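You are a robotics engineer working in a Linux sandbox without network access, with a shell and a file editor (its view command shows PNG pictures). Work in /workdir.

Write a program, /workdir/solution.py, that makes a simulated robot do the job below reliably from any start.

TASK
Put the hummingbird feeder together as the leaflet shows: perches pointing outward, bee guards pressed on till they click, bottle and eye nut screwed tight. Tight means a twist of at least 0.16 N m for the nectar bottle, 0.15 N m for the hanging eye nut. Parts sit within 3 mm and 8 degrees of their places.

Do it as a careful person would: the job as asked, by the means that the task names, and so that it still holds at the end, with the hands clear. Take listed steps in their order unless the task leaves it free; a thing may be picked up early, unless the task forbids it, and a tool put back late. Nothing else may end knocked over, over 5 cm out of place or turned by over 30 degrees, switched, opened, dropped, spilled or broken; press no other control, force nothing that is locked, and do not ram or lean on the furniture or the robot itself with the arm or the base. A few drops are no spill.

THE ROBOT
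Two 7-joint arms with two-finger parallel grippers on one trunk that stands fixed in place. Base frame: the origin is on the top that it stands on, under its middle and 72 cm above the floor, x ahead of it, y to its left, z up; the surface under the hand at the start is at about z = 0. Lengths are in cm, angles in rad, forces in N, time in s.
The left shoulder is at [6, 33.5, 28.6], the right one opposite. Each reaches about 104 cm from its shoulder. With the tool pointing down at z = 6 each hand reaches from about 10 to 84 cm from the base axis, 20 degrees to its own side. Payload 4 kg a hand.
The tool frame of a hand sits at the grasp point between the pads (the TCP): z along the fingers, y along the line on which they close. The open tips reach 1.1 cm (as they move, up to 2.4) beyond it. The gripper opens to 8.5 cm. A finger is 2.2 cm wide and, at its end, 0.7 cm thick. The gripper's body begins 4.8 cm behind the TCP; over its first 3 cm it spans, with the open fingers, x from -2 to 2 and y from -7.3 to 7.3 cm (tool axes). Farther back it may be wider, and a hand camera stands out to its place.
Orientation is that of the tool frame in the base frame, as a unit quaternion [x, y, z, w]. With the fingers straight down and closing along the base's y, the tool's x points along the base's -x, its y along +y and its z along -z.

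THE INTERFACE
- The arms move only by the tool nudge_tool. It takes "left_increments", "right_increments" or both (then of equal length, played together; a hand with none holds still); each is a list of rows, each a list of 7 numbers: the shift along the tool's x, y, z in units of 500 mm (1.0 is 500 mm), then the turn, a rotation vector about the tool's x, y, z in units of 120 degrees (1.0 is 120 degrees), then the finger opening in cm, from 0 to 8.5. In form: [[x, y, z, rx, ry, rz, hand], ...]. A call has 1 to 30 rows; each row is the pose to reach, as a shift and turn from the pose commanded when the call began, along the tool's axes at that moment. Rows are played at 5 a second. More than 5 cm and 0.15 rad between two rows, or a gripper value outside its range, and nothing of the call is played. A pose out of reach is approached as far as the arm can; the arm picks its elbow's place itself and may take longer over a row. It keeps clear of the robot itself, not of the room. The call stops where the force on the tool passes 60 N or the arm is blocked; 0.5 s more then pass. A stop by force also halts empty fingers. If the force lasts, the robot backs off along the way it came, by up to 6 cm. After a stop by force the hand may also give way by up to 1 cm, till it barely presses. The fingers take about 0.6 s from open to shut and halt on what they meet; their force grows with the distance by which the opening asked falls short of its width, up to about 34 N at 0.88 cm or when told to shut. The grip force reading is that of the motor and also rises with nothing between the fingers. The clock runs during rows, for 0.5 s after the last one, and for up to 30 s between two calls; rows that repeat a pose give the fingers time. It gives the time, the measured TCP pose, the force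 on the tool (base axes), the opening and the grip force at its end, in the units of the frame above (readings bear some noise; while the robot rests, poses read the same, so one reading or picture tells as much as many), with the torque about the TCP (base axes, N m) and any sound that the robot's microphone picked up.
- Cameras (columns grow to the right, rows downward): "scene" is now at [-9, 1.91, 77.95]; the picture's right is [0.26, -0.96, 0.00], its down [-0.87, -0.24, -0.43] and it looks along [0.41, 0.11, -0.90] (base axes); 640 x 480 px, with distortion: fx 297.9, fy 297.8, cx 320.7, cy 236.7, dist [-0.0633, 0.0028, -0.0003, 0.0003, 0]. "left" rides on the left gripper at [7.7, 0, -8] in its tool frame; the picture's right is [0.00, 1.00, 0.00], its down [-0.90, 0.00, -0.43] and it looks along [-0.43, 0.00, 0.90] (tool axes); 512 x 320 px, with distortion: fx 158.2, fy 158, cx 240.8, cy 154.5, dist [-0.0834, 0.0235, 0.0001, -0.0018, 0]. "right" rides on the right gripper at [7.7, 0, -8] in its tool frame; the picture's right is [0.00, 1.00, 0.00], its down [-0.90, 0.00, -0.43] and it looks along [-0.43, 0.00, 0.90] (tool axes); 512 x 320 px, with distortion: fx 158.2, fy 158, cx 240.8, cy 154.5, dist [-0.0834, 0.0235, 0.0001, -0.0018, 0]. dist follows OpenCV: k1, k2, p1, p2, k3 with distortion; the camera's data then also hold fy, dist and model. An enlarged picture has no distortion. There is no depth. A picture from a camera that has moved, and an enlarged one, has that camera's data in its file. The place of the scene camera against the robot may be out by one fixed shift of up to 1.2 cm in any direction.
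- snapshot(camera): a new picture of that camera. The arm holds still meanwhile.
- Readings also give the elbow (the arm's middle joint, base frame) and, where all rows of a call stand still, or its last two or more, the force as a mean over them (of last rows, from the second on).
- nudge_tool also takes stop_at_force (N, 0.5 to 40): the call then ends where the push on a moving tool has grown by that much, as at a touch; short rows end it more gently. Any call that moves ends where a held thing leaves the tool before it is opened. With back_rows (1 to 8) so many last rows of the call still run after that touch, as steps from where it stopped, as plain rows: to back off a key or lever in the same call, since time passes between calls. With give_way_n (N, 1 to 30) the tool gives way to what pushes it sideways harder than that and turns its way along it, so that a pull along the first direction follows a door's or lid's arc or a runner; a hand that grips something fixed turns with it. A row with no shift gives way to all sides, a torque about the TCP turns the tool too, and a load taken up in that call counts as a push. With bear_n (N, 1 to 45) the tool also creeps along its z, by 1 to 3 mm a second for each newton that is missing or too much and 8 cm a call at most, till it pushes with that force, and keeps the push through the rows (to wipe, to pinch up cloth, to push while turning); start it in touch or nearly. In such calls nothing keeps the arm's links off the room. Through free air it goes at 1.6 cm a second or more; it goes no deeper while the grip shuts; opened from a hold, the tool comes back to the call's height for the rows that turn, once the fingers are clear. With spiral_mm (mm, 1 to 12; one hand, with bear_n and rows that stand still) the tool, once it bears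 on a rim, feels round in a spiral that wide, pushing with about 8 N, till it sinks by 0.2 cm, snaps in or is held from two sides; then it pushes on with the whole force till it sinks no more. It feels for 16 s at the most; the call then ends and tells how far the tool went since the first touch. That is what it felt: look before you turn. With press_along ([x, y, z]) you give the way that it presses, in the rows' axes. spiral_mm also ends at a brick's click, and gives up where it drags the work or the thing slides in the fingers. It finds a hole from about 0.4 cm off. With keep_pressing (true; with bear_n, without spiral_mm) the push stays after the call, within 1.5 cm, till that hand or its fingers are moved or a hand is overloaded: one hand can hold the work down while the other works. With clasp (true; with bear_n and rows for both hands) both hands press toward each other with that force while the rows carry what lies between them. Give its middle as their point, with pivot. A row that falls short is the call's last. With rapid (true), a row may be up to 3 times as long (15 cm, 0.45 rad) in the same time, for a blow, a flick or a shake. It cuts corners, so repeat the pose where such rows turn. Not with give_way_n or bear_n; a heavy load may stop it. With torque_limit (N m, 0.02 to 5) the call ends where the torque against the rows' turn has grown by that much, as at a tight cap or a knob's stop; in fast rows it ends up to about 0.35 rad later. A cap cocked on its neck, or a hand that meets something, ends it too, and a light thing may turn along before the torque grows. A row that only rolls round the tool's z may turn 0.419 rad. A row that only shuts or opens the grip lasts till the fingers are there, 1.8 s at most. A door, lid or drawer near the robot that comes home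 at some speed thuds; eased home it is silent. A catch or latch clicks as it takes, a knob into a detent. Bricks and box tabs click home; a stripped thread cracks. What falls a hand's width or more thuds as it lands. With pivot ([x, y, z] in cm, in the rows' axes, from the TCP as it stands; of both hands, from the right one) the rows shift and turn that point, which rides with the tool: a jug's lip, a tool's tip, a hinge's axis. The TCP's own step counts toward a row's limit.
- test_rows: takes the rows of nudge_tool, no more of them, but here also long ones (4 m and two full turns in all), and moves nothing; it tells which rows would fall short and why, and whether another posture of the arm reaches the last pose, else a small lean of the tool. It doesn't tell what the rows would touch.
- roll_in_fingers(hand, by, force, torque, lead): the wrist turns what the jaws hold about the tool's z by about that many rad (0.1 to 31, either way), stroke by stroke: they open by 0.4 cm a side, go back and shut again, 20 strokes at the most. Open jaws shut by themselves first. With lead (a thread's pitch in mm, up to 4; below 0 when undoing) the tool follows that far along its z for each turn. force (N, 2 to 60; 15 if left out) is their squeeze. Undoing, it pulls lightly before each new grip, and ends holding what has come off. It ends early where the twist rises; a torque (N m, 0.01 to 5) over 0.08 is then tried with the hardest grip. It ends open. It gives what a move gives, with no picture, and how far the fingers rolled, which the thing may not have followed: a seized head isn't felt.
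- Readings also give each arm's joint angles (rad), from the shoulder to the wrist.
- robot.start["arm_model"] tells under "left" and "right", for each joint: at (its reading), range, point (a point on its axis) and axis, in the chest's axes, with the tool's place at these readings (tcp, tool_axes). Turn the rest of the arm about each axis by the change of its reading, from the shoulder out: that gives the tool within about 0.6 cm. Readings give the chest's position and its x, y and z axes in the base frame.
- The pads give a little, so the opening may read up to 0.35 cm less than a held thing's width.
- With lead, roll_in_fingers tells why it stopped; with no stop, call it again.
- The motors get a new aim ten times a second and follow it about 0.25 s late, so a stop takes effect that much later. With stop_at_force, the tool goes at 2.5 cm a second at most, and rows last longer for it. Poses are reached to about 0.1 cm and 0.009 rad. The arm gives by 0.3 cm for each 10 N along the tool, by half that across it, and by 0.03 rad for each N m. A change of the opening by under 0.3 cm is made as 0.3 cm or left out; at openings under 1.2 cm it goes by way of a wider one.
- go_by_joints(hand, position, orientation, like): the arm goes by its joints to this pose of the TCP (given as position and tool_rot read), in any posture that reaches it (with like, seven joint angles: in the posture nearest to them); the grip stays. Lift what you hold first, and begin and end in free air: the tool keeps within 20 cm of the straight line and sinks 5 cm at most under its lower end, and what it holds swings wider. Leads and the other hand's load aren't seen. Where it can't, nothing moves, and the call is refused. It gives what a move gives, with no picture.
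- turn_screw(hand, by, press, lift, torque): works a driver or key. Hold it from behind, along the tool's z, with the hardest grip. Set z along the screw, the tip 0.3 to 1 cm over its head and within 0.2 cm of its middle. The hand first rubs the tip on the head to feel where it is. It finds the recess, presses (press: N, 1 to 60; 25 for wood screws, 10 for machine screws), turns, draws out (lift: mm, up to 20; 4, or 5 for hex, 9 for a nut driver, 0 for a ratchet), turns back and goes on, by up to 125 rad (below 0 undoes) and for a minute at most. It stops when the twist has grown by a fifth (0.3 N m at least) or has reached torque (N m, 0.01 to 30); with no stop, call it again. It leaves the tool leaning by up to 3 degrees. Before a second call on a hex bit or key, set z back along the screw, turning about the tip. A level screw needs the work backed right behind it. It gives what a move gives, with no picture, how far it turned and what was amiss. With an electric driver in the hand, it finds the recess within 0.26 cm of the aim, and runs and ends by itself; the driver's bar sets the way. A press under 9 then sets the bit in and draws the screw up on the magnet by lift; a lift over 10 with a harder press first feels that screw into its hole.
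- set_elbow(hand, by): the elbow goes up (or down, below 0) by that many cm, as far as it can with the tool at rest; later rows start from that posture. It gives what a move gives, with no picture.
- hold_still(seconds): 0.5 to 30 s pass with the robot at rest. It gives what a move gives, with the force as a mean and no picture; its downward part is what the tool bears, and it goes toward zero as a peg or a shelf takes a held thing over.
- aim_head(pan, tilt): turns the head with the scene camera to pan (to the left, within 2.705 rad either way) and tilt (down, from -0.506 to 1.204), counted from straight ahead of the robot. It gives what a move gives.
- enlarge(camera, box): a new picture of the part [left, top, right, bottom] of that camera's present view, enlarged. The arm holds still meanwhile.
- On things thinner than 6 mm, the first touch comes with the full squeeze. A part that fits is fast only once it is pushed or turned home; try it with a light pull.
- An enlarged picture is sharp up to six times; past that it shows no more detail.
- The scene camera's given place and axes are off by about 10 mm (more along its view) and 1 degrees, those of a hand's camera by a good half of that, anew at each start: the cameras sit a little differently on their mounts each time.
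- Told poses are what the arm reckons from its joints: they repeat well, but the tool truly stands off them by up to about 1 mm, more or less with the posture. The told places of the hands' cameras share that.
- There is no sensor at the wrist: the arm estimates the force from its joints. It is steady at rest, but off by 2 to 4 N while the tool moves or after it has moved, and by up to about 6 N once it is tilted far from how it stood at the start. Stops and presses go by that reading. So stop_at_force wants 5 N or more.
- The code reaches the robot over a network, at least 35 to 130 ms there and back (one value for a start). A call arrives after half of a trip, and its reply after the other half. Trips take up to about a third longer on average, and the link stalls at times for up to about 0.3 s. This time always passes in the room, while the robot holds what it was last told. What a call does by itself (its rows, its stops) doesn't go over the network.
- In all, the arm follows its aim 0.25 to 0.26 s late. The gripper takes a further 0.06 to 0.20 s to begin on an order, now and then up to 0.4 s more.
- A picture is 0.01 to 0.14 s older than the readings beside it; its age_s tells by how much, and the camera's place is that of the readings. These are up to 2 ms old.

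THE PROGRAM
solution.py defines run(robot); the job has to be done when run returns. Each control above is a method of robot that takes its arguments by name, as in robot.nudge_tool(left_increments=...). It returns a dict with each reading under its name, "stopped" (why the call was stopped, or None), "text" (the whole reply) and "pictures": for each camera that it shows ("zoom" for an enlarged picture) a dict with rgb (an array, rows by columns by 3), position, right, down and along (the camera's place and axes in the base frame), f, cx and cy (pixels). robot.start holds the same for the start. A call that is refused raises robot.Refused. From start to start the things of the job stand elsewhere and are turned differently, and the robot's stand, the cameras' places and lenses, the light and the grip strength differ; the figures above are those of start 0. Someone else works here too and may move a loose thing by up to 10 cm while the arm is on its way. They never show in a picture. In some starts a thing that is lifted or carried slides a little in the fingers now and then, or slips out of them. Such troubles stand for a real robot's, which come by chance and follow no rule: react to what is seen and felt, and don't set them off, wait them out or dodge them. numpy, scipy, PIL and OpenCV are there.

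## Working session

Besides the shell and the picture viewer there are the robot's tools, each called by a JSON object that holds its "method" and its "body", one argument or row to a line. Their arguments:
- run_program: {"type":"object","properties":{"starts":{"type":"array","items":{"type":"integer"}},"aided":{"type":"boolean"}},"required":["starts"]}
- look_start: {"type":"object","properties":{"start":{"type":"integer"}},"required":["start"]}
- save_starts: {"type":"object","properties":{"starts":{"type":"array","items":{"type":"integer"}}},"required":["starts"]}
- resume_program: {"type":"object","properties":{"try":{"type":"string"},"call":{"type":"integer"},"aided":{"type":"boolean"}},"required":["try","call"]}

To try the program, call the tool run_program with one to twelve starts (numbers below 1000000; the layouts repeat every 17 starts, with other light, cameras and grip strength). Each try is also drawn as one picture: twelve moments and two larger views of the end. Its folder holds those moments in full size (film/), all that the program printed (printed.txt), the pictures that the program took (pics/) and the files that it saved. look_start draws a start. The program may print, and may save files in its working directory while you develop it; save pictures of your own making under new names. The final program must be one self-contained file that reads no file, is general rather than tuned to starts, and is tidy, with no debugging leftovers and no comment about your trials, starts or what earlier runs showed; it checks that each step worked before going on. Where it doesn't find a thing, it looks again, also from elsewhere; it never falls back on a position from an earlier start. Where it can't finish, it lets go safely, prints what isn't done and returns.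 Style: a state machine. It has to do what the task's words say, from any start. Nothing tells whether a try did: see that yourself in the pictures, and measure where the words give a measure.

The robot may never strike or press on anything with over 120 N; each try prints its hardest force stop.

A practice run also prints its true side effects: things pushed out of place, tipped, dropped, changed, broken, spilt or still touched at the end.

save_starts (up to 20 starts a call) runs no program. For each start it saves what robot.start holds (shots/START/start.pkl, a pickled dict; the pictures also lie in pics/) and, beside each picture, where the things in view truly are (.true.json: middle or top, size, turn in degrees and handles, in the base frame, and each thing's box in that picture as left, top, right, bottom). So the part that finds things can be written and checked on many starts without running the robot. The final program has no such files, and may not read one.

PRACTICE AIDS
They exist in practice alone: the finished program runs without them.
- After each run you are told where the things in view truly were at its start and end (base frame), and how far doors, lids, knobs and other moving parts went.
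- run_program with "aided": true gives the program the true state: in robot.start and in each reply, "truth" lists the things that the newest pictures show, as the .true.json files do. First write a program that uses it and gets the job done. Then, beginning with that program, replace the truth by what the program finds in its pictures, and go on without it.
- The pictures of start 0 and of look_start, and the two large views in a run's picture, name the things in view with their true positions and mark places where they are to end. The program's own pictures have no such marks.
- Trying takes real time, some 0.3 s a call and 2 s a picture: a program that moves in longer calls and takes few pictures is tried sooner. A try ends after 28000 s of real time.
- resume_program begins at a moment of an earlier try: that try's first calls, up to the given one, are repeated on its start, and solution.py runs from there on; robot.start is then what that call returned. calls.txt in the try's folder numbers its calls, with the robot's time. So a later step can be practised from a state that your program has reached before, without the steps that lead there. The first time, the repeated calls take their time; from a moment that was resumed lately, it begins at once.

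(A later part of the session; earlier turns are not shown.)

```bash
cd /workdir && head -c 28000 src/j_job.py
```

```text
# ---------------------------------------------------------------- the job

BEARING, TIGHT = 22.0, 0.25


class Thread:
    """How a part is screwed on: its thread's pitch and length, and where and how wide the fingers take it."""

    def __init__(self, pitch, length, tips, width, opening):
        self.lead, self.travel = pitch / (2 * PI), 2 * PI * length / pitch
        self.width, self.opening = width, opening
        self.grasp = shift(0, 0, tips + tip_reach(width)) @ pointing(PI / 2)


class Step:
    """A step of the leaflet: the parts' seats in the basin's frame, and how the parts go in.

    entry: how far above its seat a part meets the feeder.
    lean: how far the tool may lean there, in degrees.
    rest: how far above its seat it stands before it is pressed or screwed home.
    aside: how far beside the seat it is held at first, so as not to hide that from the camera.
    """

    def __init__(self, kind, circle, height, entry, lean, rest=0.0, thread=None, aside=0.0):
        self.kind, self.entry, self.lean = kind, entry, lean * DEG
        self.rest, self.thread, self.aside = rest, thread, aside
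        self.seats = [turn(Z * k * FIFTH) @ shift(circle, 0, height) for k in range(kind.count)]


STEPS = (Step(COVER, 0, 2.0, 2.1, 52),
         Step(FLOWER, TUBE_CIRCLE, 2.4, 1.7, 42, aside=1.1),
         Step(GUARD, TUBE_CIRCLE, 3.35, 0.85, 52, 0.2),
         Step(PERCH, SOCKET_CIRCLE, 1.8, 1.2, 40),
         Step(BOTTLE, 0, 2.0, 1.39, 62, 0.9, Thread(0.3, 0.9, 10.9, 5.55, 7.6)),
         Step(MOAT, 0, 15.2, 3.15, 45),
         Step(NUT, 0, 17.3, 1.15, 12, 0.92, Thread(0.15, 0.92, 1.7, 0.47, 3.8)))
SEATS = [(step, k) for step in STEPS for k in range(step.kind.count)]


class Job:
    """The state machine. Each state is a method that returns the next one, or None at the end."""

    def __init__(self, robot):
        self.body = Body(robot)
        self.world = World(self.body.trunk)
        self.pilot = Pilot(self.body, self.world)
        self.todo, self.doubted = list(SEATS), set()
        self.part = self.plan = self.overview = None
        self.errand = self.fast = self.ready = self.inspected = False
        self.count, self.troubles = collections.Counter(), 0
        self.looks = collections.defaultdict(list)
        self.turned, self.twist, self.idle = 0.0, 0.0, []

    def run(self, state):
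        while state:
            try:
                state = state()
            except (Trouble, ValueError, IndexError, cv2.error) as trouble:
                print("Trouble:", trouble)
                self.troubles += 1
                state = self.recover if self.troubles < 30 else self.give_up if self.troubles < 33 else None

    def tried(self, what):
        """Counts a try, and tells how many there were since the last part went home."""
        self.count[what] += 1
        return self.count[what]

    @property
    def step(self):
        return self.todo[0][0]

    def seats(self):
        """The empty seats of the present step, in the base frame; they head the list."""
        return [self.world.basin.pose @ step.seats[k] for step, k in self.todo if step is self.step]

    def entry_of(self, pose):
        """The entry of the list that stands for the seat nearest to a pose."""
        return self.todo[norm((self.seats() - pose)[:, :3, 3]).argmin()]

    def seat_goal(self):
        """The empty seats as a goal; those that may not be empty after all come last."""
        seats, twins = self.seats(), self.step.kind.twins
        costs = [2.0 * (entry in self.doubted) for entry in self.todo[:len(seats)] for _ in twins]
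        return Goal([seat @ twin for seat in seats for twin in twins], self.step, costs)

    def seat_near(self, pose):
        return self.step.kind.twin_near(min(self.seats(), key=lambda seat: gap(seat, pose)[0]), pose)

    def arms_for(self, *points):
        """The arms, the one that works more easily at the points first."""
        def strain(arm):
            distances = np.array([norm((point - arm.chain.shoulder)[:2]) for point in points])
            return np.sum(np.maximum(np.abs(distances - 49) - 19, 0)) + 0.05 * distances.sum() + 3 * arm.parked

        return sorted(self.body.arms, key=strain)

    def face(self, point, arms, earlier=(), besides=()):
        """Takes the first of the arms that can do so to a view of a point, and returns it."""
        for arm in arms:
            if self.pilot.face(arm, point, earlier, besides):
                return arm
        raise Trouble(f"no camera gets a view of {point.round()}")

    def looks_at(self, point):
        """The camera poses from which a place was looked at before."""
        return self.looks[tuple(np.rint(point[:2] / 8))]

    def sight_feeder(self, arm):
        """Makes sure of the feeder's pose, looking from elsewhere if need be; tells whether the arm stayed put."""
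        basin, others, earlier = self.world.basin, [arm.load] if arm.load else [], []
        if self.world.track_feeder(arm.photograph(basin.middle, 11), others):
            return True
        while not self.world.find_feeder(arm.photograph(basin.middle, 30), others):
            earlier.append(arm.pose @ arm.mount)
            if len(earlier) > 4:
                raise Trouble("the feeder is not to be found")
            self.face(basin.middle + 12 * Z, [arm], earlier, self.world.feeder)
        return not earlier

    # ------------------------------------------------------------ getting to know the table

    def survey(self):
        """Finds the table, the leaflet, the basin and other large things with the scene camera."""
        for arm in self.body.arms:
            self.pilot.park(arm)
        view = self.overview = self.body.overview(0.3 * np.sin(2 * self.troubles))
        table = find_table(view)
        leaflet = table and find_leaflet(view, table)
        if not leaflet:
            raise Trouble("the table or the leaflet is not in view")
        spots = grid(table.middle, 76, 0.7)
        basin = find_basin(view, spots[on_table(table, spots, 6)], [leaflet])
        if not basin or basin.score < 0.3:
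            raise Trouble("the basin is not in view")
        self.world.feeder, self.world.things = [basin], []
        self.world.set_table(table, leaflet, [arm.chain.shoulder for arm in self.body.arms])
        self.world.observe(view, (COVER, BOTTLE, RACK, STAND, MOAT))
        for thing in self.world.all_but():
            thing.doubt = 3.0
        self.pilot.choose_homes()
        return self.calibrate

    def calibrate(self):
        """Learns how each hand's camera truly sits, from views of the basin."""
        basin, marks = self.world.basin, {thing: thing.middle for thing in self.world.all_but()}
        for arm in self.arms_for(basin.middle)[::-1]:
            views, poses, arm.eye = [], [], Eye()
            for _ in range(4):
                self.face(basin.middle, [arm], [view.pose for view in views], [basin])
                self.body.rest()
                views.append(arm.photograph(basin.middle, 12.5))
                poses.append(sight_basin(views[-1], basin))
                basin.pose = shift(*poses[-1][:2, 3], 0) @ turn(Z * heading(poses[-1]))
            if not calibrate_eye(arm.eye, views, poses, basin):
                raise Trouble("the views of the basin do not agree")
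            arm.grip(0)
            self.body.rest()
            refine_eye(arm.eye, views, basin, arm.photograph(arm.pose[:3, 3], 4), arm.pose)
            arm.grip(OPEN)
        basin.doubt = 0.1
        for thing in [thing for thing in self.world.things if thing.kind in (COVER, RACK, STAND, MOAT)]:
            if thing.doubt > 1:
                arm = self.face(thing.middle, self.arms_for(thing.middle), besides=[thing])
                self.world.observe(arm.photograph(thing.middle, max(thing.solid.radius + 3, 11)), (COVER, BOTTLE, RACK, STAND, MOAT))
        pairs = [(self.overview.project(mark), thing.middle) for thing, mark in marks.items()
                 if thing.doubt < 1 and thing in self.world.all_but()]
        aim_eye(self.overview, *map(np.array, zip(*pairs)))
        return self.take_stock

    def take_stock(self):
        """Finds the loose parts in the scene camera's view, now that the hands have shown how it sits."""
        view, self.overview = self.overview, None
        table = find_table(view)
        leaflet = find_leaflet(view, table) or self.world.of(LEAFLET)[0]
        self.world.set_table(table, leaflet, [arm.chain.shoulder for arm in self.body.arms])
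        self.pilot.choose_homes()
        leaflet.doubt, self.ready = 1.0, True
        self.world.things = [thing for thing in self.world.things if thing.doubt < 2 or thing.kind in FURNITURE]
        self.world.observe(view)
        cells = grid(table.middle, 76, 4)
        self.world.cells = cells[on_table(table, cells, 2)] + 0.5 * Z
        self.world.visits = 0.5 * self.world.in_sight(view, self.world.cells)
        return self.choose

    # ------------------------------------------------------------ one part after the other

    def choose(self):
        """Picks the next part to work on, or looks for one."""
        if not self.todo:
            return self.finish if self.inspected else self.inspect
        if self.tried("choice") > 45 or self.body.reading["time"] > 4500:
            return self.give_up
        if self.count["choice"] % 4 == 2 and any(step is self.step for step, _ in self.doubted):
            return self.recheck
        known = self.world.of(self.step.kind)
        if not known or self.count["choice"] % 3 and all(part.failures > 1 for part in known):
            return self.resurvey if self.tried("search") % 12 == 4 else self.search
        self.part = min(known, key=lambda part: 15 * part.failures + 0.2 * norm(part.middle - self.world.basin.middle)
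                        + 4 * self.arms_for(part.middle, self.world.basin.middle)[0].parked - 10 * (part is self.part))
        self.errand = False
        return self.look

    def resurvey(self):
        """Has another look over the whole table."""
        for arm in self.body.arms:
            self.pilot.park(arm)
        self.world.observe(self.body.overview(0.4 * np.sin(2 * self.tried("survey") - 2)))
        return self.choose

    def search(self):
        """Looks for a missing part: at patches of its colour first, then wherever the hands have looked least."""
        world, kind = self.world, self.step.kind
        hints = [(len(self.looks_at(spot)), -k) for k, (hinted, spot) in enumerate(world.hints) if hinted.colour == kind.colour]
        if hints and (min(hints)[0] < 2 or self.count["search"] % 2):
            spot, radius = world.hints.pop(-min(hints)[1])[1], 9
        else:
            closeness = np.exp(-(cdist(world.cells, world.cells) / 9) ** 2)
            spot, radius = world.cells[np.argmax(closeness @ 0.1 ** world.visits)], 13
            world.visits[norm(world.cells - spot) < 7] += 0.3
        self.look_about(spot, radius, self.arms_for(spot), self.looks_at(spot))
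        return self.choose

    def look_about(self, point, radius, arms, earlier, besides=()):
        """Brings what is known about a place up to date; returns the arm that looked."""
        arm = self.face(point, arms, earlier, besides)
        self.body.rest()
        if norm((point - self.world.basin.middle)[:2]) < 13:
            self.world.find_feeder(arm.photograph(self.world.basin.middle, 14))
        view = arm.photograph(point, radius)
        self.looks_at(point).append(view.pose)
        self.world.observe(view)
        return arm

    def look(self):
        """Has a close look at the part and its neighbours, from two sides if its pose is in doubt."""
        part, world, size = self.part, self.world, self.part.solid.radius
        part.doubt, earlier = max(part.doubt, 0.4), self.looks_at(part.middle)
        arm = self.look_about(part.middle, max(10, size + 4), self.arms_for(part.middle, world.basin.middle),
                              earlier if part.failures or len(earlier) > 1 else (), [part])
        if part not in world.things:
            return self.choose
        if size < 4:
            first, others = arm.photograph(part.middle, size + 2), neighbours(world.all_but(part), part.middle, 12)
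            found = recognise(first, part.kind, part.middle, 0.5, others, [part.pose], 5)
            if found.score > 0.8 * GOOD and (part.kind is PERCH or found.score < 0.65 or not lies_flat(found)):
                self.face(found.middle, [arm], [first.pose], [part])
                self.body.rest()
                second = arm.photograph(found.middle, size + 3)
                found = best_of_both(first, second, found, others)
            if found.score < GOOD:
                part.failures += 1
                if part.failures > 2 or world.shows(first, part):
                    world.things.remove(part)
                    world.hints.append((part.kind, part.middle))
                return self.choose
            part.pose = part.kind.lowered(found.pose, max(found.cloud[:, 2].min(), -0.03))
            part.score, part.doubt = found.score, 0.15
        home = not self.errand and gap(self.seat_near(part.pose), part.pose)[0] < self.step.rest + 0.4
        return self.recheck if home and self.tried("home") < 3 else self.make_plan

    def make_plan(self):
        """Plans to take the part to its seat; failing that, to clear the way or to lay it down more handily."""
        part, pilot, goal = self.part, self.pilot, self.seat_goal()
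        arms = self.arms_for(part.middle, self.world.basin.middle)[::-1 if part.failures % 3 == 2 else 1]

        def seat(skip=()):
            return None if self.errand else next(filter(None, (pilot.transfer(arm, part, goal, skip) for arm in arms)), None)

        if part.failures >= (2 if self.world.is_aboard(part) else 5) and self.can_sweep(part) and self.tried("stuck") % 2:
            return self.sweep
        blockers = self.world.riders(part) or ([] if self.errand else self.squatters(part))
        for attempt in (seat, functools.partial(pilot.set_aside, arms, part)):
            if not blockers:
                self.plan = attempt()
                if self.plan:
                    return self.pick
                bold = attempt(self.world.loose)
                blockers = pilot.in_the_way(bold, part) if bold else []
        if not blockers or min(thing.failures for thing in blockers) > 1:
            self.plan = pilot.set_aside(arms, part, rough=True)
            if self.plan:
                return self.pick
        part.failures += 1
        if not blockers or self.tried("errand") > 15:
            return self.sweep if part.failures > 1 and self.can_sweep(part) else self.choose
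        self.part = min(blockers, key=lambda thing: thing.failures)
        self.errand = self.part.kind is not self.step.kind
        return self.look

    def can_sweep(self, part):
        """Whether a part lies loose, rather than in a socket or on a peg."""
        seats = np.array([self.world.basin.pose @ step.seats[k] for step, k in SEATS if step.kind is part.kind])
        standing = part.kind in (PERCH, BOTTLE) and part.pose[2, 2] > 0.96
        return not standing and norm((seats - part.pose)[:, :2, 3]).min() > 0.7

    def sweep(self):
        """Pushes a part that cannot be gripped where it lies into the open, with the finger tips."""
        part, strokes = self.part, list(itertools.islice(self.pilot.sweeps(self.part), 6))
        if not strokes:
            part.failures += 1
            return self.choose
        tools = [tool for tool, _ in strokes]
        arm, tool = self.pilot.stand_over(self.arms_for(part.middle), tools, 0, [part], 4)
        way = next(way for start, way in strokes if start is tool)
        arm.line(shift(Z * 1.5) @ tool)
        if not arm.line(tool, 0.2, stop_at_force=7)["stopped"]:
            arm.line(shift(way * SWEEP) @ tool, 0.3, stop_at_force=9)
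        arm.line(shift(Z * BACK - 0.3 * way) @ arm.pose)
        arm.grip(OPEN)
        spot = part.middle * (1, 1, 0) + way * SWEEP + Z
        self.world.things.remove(part)
        self.world.hints += [(part.kind, part.middle), (part.kind, spot)]
        self.look_about(spot, 14, [arm, arm.other], ())
        return self.choose

    def squatters(self, part):
        """The loose things that lie on the empty seats, unless the part is one of them."""
        seats = [Thing(self.step.kind, seat) for seat in self.seats()]
        found = [thing for thing in self.world.loose
                 if thing.failures < 3 and any(seat.distance(thing.cloud[::5], 0.3).min() < 0.15 for seat in seats)]
        return [] if part in found else found

    def pick(self):
        """Goes to the part, makes sure that it is still there, grips it and lifts it."""
        part, plan, arm = self.part, self.plan, self.plan.arm
        arm.grip(plan.pick.opening)
        self.pilot.go(arm, plan.pick.backed)
        self.body.rest()
        planned = part.pose
        there = self.world.track(arm.photograph(part.middle, part.solid.radius + 1), part)
        if not there or np.greater(gap(planned, part.kind.twin_near(part.pose, planned)), (0.45, 0.2)).any():
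            part.failures += 1
            return self.choose if self.tried("pick") > 20 else self.make_plan if there else self.look
        part.pose = part.kind.twin_near(part.pose, planned)
        tool = part.pose @ plan.grasp
        tips = moved_balls(tool, finger_balls(plan.width))
        tool = shift(Z * max(0.0, part.cloud[:, 2].min() + 0.1 - (tips[:, 2] - tips[:, 3]).min())) @ tool
        arm.line(tool @ shift(0, 0, -2.5))
        if arm.line(tool, 0.3, stop_at_force=9)["stopped"] or gap(arm.pose, tool)[0] > 0.3:
            arm.line(tool @ shift(0, 0, -BACK))
            raise Trouble(f"the fingers did not get to the {part.kind.name}")
        arm.grip(0)
        share = 0.6 if self.world.is_aboard(part) else 0.0 if plan.rough else 1.0 if plan.goal.step else 0.6
        if not max(0.15, min(share * plan.width, plan.width - 0.55)) < arm.width < plan.width + 0.4:
            arm.grip(plan.pick.opening)
            arm.line(tool @ shift(0, 0, -BACK))
            raise Trouble(f"the grip on the {part.kind.name} is not as planned")
        self.world.things.remove(part)
        arm.take(part, inverse(arm.pose) @ part.pose)
        self.count["replan"] = 0
        self.looks_at(part.middle).clear()
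        arm.line(shift(Z * LIFT) @ arm.pose)
        return self.carry

    def carry(self):
        """Takes the part to where it hovers near its goal, and checks the grip on it and the goal."""
        part, plan, arm = self.part, self.plan, self.plan.arm
        arm.check_load()
        self.pilot.go(arm, plan.place.raised)
        self.body.rest()
        arm.check_load()
        view = arm.photograph(carry(arm.pose @ arm.hold, part.solid.middle), part.solid.radius + 1)
        seen = arm.measure_load(view, self.world.all_but())
        if not plan.goal.step:
            return self.set_down
        if not seen or part.score < SURE and part.kind not in SEE_THROUGH and self.tried("unsure") < 2:
            self.count["replan"] += 3
            return self.replan
        stayed = self.sight_feeder(arm)
        change = gap(self.seat_near(plan.end) @ inverse(arm.hold), plan.place.tool)
        return self.insert if stayed and np.less(change, (0.7, 0.17)).all() else self.replan

    def replan(self):
        """Plans anew where to take the held part: to a seat if that is still the aim, else to a clear spot."""
        part, plan, arm = self.part, self.plan, self.plan.arm
        part.pose, grasp = plan.pick.tool @ arm.hold, inverse(arm.hold)
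        seats = [self.seat_goal()] if self.tried("replan") < 4 and plan.goal.step else []
        for goal in itertools.chain(seats, self.pilot.resting_places(arm, part)):
            place = self.pilot.placing(arm, part.kind, grasp, plan.width, goal, (), arm.q)
            if place and self.pilot.route(arm, arm.q, place.raised, arm.width, arm.cargo):
                self.plan = Plan(arm, grasp, plan.width, goal, plan.pick, place)
                return self.carry
        raise Trouble(f"there is no place for the {part.kind.name}")

    def set_down(self):
        """Lowers the part onto the table and lets go."""
        part, plan, arm = self.part, self.plan, self.plan.arm
        tool = part.kind.lowered(plan.end) @ inverse(arm.hold)
        if (gap(tool, plan.place.tool)[1] > 0.2
                or self.world.clearance(moved_balls(tool, hand_balls(arm.width)), self.body.trunk) < -0.05):
            tool = plan.place.tool
        hand = moved_balls(tool, hand_balls(arm.width))
        height = min(carry(tool @ arm.hold, part.solid.points)[:, 2].min(), (hand[:, 2] - hand[:, 3]).min())
        if not arm.line(shift(Z * (1.5 - height)) @ tool, 0.5, stop_at_force=12)["stopped"]:
            arm.line(shift(Z * (-0.02 - height)) @ tool, 0.2, stop_at_force=7)
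        arm.release(plan.place.opening)
        part.pose, part.doubt, part.failures = part.kind.at_rest(part.pose)[0], 1.0, 0
        self.world.things.append(part)
        return self.choose

    def aim(self, seat):
        """Measures the held part and the opening below it in one picture; returns the tool's pose for the seat."""
        part, arm, world = self.part, self.plan.arm, self.world
        self.body.rest()
        mouth = seat[:3, 3] + Z * (self.step.entry - 0.5)
        view = arm.photograph(mouth + Z * 1.5, min(part.solid.radius + 2.5, 8))
        before = arm.hold
        if (not arm.measure_load(view, world.all_but())
                or np.greater(gap(part.kind.twin_near(arm.hold, before), before), (0.7, 0.17)).any()):
            raise Trouble(f"the {part.kind.name} has moved in the fingers")
        if part.kind is not COVER:
            motion, score, _ = world.refit_feeder(view.focused(mouth, 2.8), [part], 0.4, SLIDING)
            if score > 0.4:
                seat = motion @ seat
        return seat @ inverse(arm.hold)

    def insert(self):
        """Puts the part on its seat and lets go, aiming anew if it does not get there."""
        part, plan, arm, step = self.part, self.plan, self.plan.arm, self.step
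        seat, clicks = self.seat_near(plan.end), self.body.clicks
        self.turned, self.idle = 0.0, []
        for spiral in (3, 4, 5):
            tool = seat @ inverse(arm.hold)
            arm.line(shift(Z * (step.entry + 2.5) - step.aside * unit(tool[:3, 0] * (1, 1, 0))) @ tool)
            if self.start_thread(seat) if part.kind is NUT else self.lower(seat, spiral):
                arm.release(plan.place.opening)
                clicked = part.kind is GUARD and self.body.clicks > clicks
                self.fast = not step.rest
                spin = heading(inverse(seat) @ part.pose) if step.thread else 0.0
                part.pose, part.doubt = seat @ shift(Z * step.rest) @ turn(Z * spin), 0.1
                self.world.feeder.append(part)
                return self.tick if clicked else self.verify
            arm.line(shift(Z * (step.entry + 1)) @ arm.pose, 0.7)
            arm.check_load()
            self.world.track_feeder(arm.photograph(self.world.basin.middle, 11), [part])
            seat = self.seat_near(seat)
        self.count["replan"] += 3
        self.doubted.add(self.entry_of(seat))
        raise Trouble(f"the {part.kind.name} does not go onto its seat")

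    def lower(self, seat, spiral):
        """Lowers the held part, feeling for the opening if it catches; tells whether it went in."""
        arm, step, clicks = self.plan.arm, self.step, self.body.clicks
        tool = self.aim(seat)
        if step.thread:
            tool = self.gauge(tool)
        caught = tool[2, 3] + min(step.rest + 0.4, (step.rest + step.entry) / 2)
        arm.line(shift(Z * (step.entry + 0.6)) @ tool, 1.0)
        arm.check_load()
        arm.line(shift(Z * (step.rest - 0.4)) @ tool, 0.15, stop_at_force=7)
        arm.check_load()
        if arm.pose[2, 3] > caught:
            arm.bear(9, spiral_mm=spiral)
            arm.ease()
        return arm.pose[2, 3] < caught or self.body.clicks > clicks

    def gauge(self, tool):
        """Touches the rim of the basin's neck with the bottle; returns the tool's pose, corrected in height."""
        arm, entry = self.plan.arm, self.step.entry
        beside = shift(0.75 * unit(tool[:3, 1] * (1, 1, 0))) @ tool
        arm.line(shift(Z * (entry + 0.7)) @ beside, 1.0)
        arm.line(shift(Z * (entry - 0.8)) @ beside, 0.15, stop_at_force=7)
        tool = shift(Z * (arm.pose[2, 3] - tool[2, 3] - entry)) @ tool
        arm.line(shift(Z * 0.5) @ arm.pose, 1.0)
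        return tool

    def start_thread(self, seat):
        """Sets the held nut on its stud and turns it; tells whether the thread drew it down."""
        arm, step = self.plan.arm, self.step
        back, ahead = self.pilot.leeway(arm, arm.q, seat[:3, 3], arm.width, ())
        run_up = min(max(4.5 - ahead, 0), back - 0.6)
        arm.glide(arm.orbit(seat[:3, 3], -run_up))
        tool = self.aim(seat @ turn(Z * run_up))
        arm.line(shift(Z * (step.entry + 0.5)) @ tool, 1.0)
        arm.line(shift(Z * (step.rest - 0.5)) @ tool, 0.15, stop_at_force=7)
        arm.check_load()
        arm.bear(9)
        start, axis = arm.pose, (arm.pose @ arm.hold)[:3, 3]
        for _ in range(2):
            arm.bear(9, arm.orbit(axis, min(ahead + run_up, 4.5) / 2))
        self.turned = arm.rolled_since(start)
        caught = start[2, 3] - arm.pose[2, 3] > 0.4 * step.thread.lead * self.turned
        arm.ease()
        if not caught:
            arm.glide(arm.orbit(axis, -self.turned - 0.6))
            arm.line(shift(Z * 1.2) @ arm.pose, 0.3)
            arm.glide(arm.orbit(axis, run_up + 0.6))
        return caught

    def verify(self):
        """Checks in a picture that the part is on its seat, and goes on to fasten it if it needs that."""
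        part = self.part
        if self.unconfirmed([part], 3):
            part.doubt = 0.45
            return self.reject
        askew = gap(self.seat_near(part.pose), part.pose)[1] > 6.5 * DEG
        if part.kind is FLOWER and askew and self.tried("askew") < 3:
            return self.reject
        return self.tick if self.fast else self.screw if self.step.thread else self.press

    def tick(self):
        """Strikes the part's seat off the list."""
        part, entry = self.part, self.entry_of(self.part.pose)
        part.pose = frame(part.pose[:3, :3], self.seat_near(part.pose)[:3, 3])
        self.todo.remove(entry)
        self.doubted.discard(entry)
        self.count.clear()
        self.part = None
        return self.choose

    def unconfirmed(self, parts, views):
        """Those of the feeder's parts that no picture shows on their seats, from here or from other sides."""
        arm, earlier = min(self.body.arms, key=lambda arm: arm.parked), []
        while parts and len(earlier) < views:
            if earlier or arm.parked:
                arm = self.face(parts[0].middle, [arm, arm.other], earlier, parts[:1])
            self.body.rest()
            self.sight_feeder(arm)
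            earlier.append(arm.pose @ arm.mount)
            parts = [part for part in parts if not self.is_seated(arm, part)]
        return parts

    def is_seated(self, arm, part):
        """Whether a picture shows a part of the feeder where it should be; notes how a flower is turned there."""
        view = arm.photograph(part.middle, part.solid.radius + 1.5)
        trial, others = Thing(part.kind, part.pose), self.world.all_but(part)
        view = view.around(part.middle, part.solid.radius + 1, 60 / part.solid.radius + 10)
        slide(view, trial, 0.3, others)
        if part.kind is FLOWER:
            best_spin(view, trial, others, 0.1)
        fit([trial.expect(SNUG)], [view], reaches_for(view, trial, 0.2), others)
        found = part.kind.twin_near(trial.pose, part.pose)
        coloured = part.kind is not GUARD or filled(view, trial, others) > 0.35
 
```

```bash
cd /workdir && tail -c +28001 src/j_job.py
```

```text
       seated = (trial.score > 0.4 and trial.seen > 0.25 and coloured
                  and gap(found, part.pose)[0] < 0.4 and angle(found[:3, 2], Z) < 9 * DEG)
        if seated and part.kind is FLOWER:
            part.pose = part.pose @ turn(Z * heading(inverse(part.pose) @ found))
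        return seated

    def reject(self):
        """Counts a part that is not properly on its seat among the loose ones again."""
        part = self.part
        self.doubted.add(self.entry_of(part.pose))
        self.world.feeder.remove(part)
        self.world.things.append(part)
        self.world.hints.append((part.kind, part.middle))
        part.failures += 1
        return self.look if part.doubt > 0.3 else self.make_plan

    def recheck(self):
        """Looks whether a seat that counts as empty has its part after all, or something else on it."""
        world, step, middle = self.world, self.step, self.world.basin.middle
        arm = self.face(middle, self.arms_for(middle), self.looks_at(middle), world.feeder)
        self.looks_at(middle).append(arm.pose @ arm.mount)
        self.body.rest()
        self.sight_feeder(arm)
        for seat in self.seats():
            part = Thing(step.kind, seat @ shift(Z * step.rest))
            if self.is_seated(arm, part):
                world.things = [thing for thing in world.things if not clashes(thing, [part])]
                world.feeder.append(part)
                self.part, self.fast = part, not step.rest
                return self.verify
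        world.observe(arm.photograph(world.basin.middle, 11))
        return self.choose

    def press(self):
        """Pushes a bee guard home with the shut finger tips; if it does not click, once more and harder."""
        part, clicks, again = self.part, self.body.clicks, self.tried("press") > 1
        top = shift(part.pose[:3, 3] + Z * (part.solid.high[2] + tip_reach(0)))
        tools = [top @ pointing(k * PI / 4) for k in range(8)]
        arm, tool = self.pilot.stand_over(self.arms_for(part.middle), tools, 0, [part], 4)
        self.body.rest()
        before = part.middle
        self.world.track_feeder(arm.photograph(self.world.basin.middle, 11))
        tool = shift(part.middle - before) @ tool
        arm.line(shift(Z * 0.6) @ tool, 1.0)
        arm.bear(38 if again else 28, [arm.pose] * 12)
        arm.line(shift(Z * BACK) @ tool)
        arm.grip(3)
        self.fast = again
        return self.tick if self.body.clicks > clicks else self.verify

    def screw(self):
        """Turns the part by half turns until it is tight."""
        part, thread, before = self.part, self.step.thread, self.part.pose
        tools = [part.pose @ twin @ thread.grasp for twin in part.kind.twins]
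        arm, tool = self.pilot.stand_over(self.arms_for(part.middle), tools, thread.opening, [part], 8, PI + 0.3)
        self.body.rest()
        if self.tried("stand") % 3 and not (self.sight_feeder(arm) and gap(before, part.pose)[0] < 1.5):
            return self.screw
        blocked = arm.line(part.pose @ inverse(before) @ tool, 0.5, stop_at_force=9)["stopped"]
        back, ahead = self.pilot.leeway(arm, arm.q, part.pose[:3, 3], thread.opening, [part])
        span = (ahead - back + PI) / 2
        for _ in range(0 if blocked else int(max(thread.travel - self.turned, 0) / PI) + 5):
            arm.opening = thread.opening
            if span < 0.5:
                arm.glide([arm.pose] + [shift(Z * 1.5) @ pose for pose in (arm.pose, *arm.roll(-PI, 0.25))])
                span += PI
            else:
                arm.grip(thread.opening)
            arm.line(shift(Z * (part.pose @ thread.grasp - arm.pose)[2, 3]) @ arm.pose, 0.8)
            arm.grip(0)
            if abs(arm.width - thread.width) > 0.4:
                break
            span -= self.stroke(arm, span)
            if self.fast:
                break
        arm.grip(thread.opening)
        arm.line(shift(Z * 8) @ arm.pose)
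        if not self.fast:
            self.turned = min(self.turned, thread.travel / 2)
            raise Trouble(f"the {part.kind.name} could not be screwed tight")
        print(f"The {part.kind.name} is tight: it holds {self.twist:.2f} N m.")
        self.body.rest()
        self.sight_feeder(arm)
        return self.tick

    def stroke(self, arm, span):
        """Turns the gripped part clockwise by up to `span`, bearing down so that the feeder stays; returns the angle."""
        part, thread = self.part, self.step.thread
        arm.bear(BEARING)
        start, done, tight = arm.pose, 0.0, False
        self.idle.append(arm.twist)
        for _ in range(10):
            free = thread.travel - 1.4 - self.turned - done
            poses = arm.roll(min(span - done, free), 0.25) if free > 0.3 else arm.roll(min(span - done, 0.5), 0.1)
            if arm.bear(BEARING, poses, torque_limit=0.3)["stopped"] or arm.twist > np.mean(self.idle) + TIGHT:
                self.twist = self.measure_twist(arm)
                tight = self.twist > TIGHT
            done = arm.rolled_since(start)
            if tight or span - done < 0.3:
                break
        jammed = tight and self.turned + done < thread.travel - PI and self.tried("jam") < 3
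        if jammed:
            arm.bear(BEARING, arm.roll(-done, 0.2))
            done = 0.0
        arm.ease()
        self.turned, self.fast = self.turned + done, tight and not jammed
        height = self.seats()[0][2, 3] + thread.lead * max(thread.travel - self.turned, 0)
        part.pose = shift(Z * (height - part.pose[2, 3])) @ part.pose @ turn(-Z * done)
        return done

    def measure_twist(self, arm):
        """The twist that the gripped part holds against a little further turning."""
        twists = []
        arm.bear(BEARING)
        for by in (0.1, 0.04, 0.04):
            arm.bear(BEARING, arm.roll(by, 0.05))
            twists.append(arm.twist)
        return np.mean(twists) - np.mean(self.idle)

    def inspect(self):
        """Looks the finished feeder over, and puts back on the list what is no longer on its seat."""
        world, self.inspected = self.world, True
        missing = self.unconfirmed([part for part in world.feeder if part.kind in (GUARD, PERCH)], 6)
        self.todo = [(step, k) for step, k in SEATS for part in missing
                     if part.kind is step.kind and gap(world.basin.pose @ step.seats[k], part.pose)[0] < 1]
        self.doubted = set(self.todo)
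        world.feeder = [part for part in world.feeder if part not in missing]
        return self.choose

    def recover(self):
        """After trouble: gets the arms clear, and goes on from how things stand."""
        for arm in self.body.arms:
            if arm.lost_load:
                lost, arm.load = arm.load, None
                spot = carry(arm.pose @ arm.hold, lost.solid.middle) * (1, 1, 0) + Z
                self.world.hints.append((lost.kind, spot))
                arm.grip(arm.held_width + 1)
                arm.line(shift(Z * 4) @ arm.pose, stop_at_force=10)
                self.look_about(spot, 14, [arm, arm.other], ())
                return self.choose
            if not arm.load and not arm.opening:
                arm.grip(arm.width + 2)
            if self.pilot.room(arm, arm.q[None], arm.width, arm.cargo, other=arm.other.q)[0] < 0:
                arm.line(shift(Z * 4) @ arm.pose, 0.7, stop_at_force=10)
        if not self.ready:
            return self.survey
        if any(arm.load for arm in self.body.arms):
            return self.replan
        if self.part in self.world.feeder:
            return self.tick if self.fast and self.step.thread else self.verify
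        if self.part:
            self.part.failures += 1
        return self.choose

    def finish(self):
        for arm in self.body.arms:
            self.pilot.park(arm)

    def give_up(self):
        """Lets go safely, gets the hands out of the way and tells what is not done."""
        for arm in self.body.arms:
            with contextlib.suppress(Trouble):
                if arm.load:
                    drop = carry(arm.pose @ arm.hold, arm.load.solid.points)[:, 2].min()
                    arm.line(shift(-Z * drop) @ arm.pose, 0.5, stop_at_force=7)
                    arm.release(min(arm.width + 1.5, OPEN))
                self.pilot.park(arm)
        print("Not done:", ", ".join(step.kind.name for step, _ in self.todo))


def run(robot):
    job = Job(robot)
    job.run(job.survey)
```

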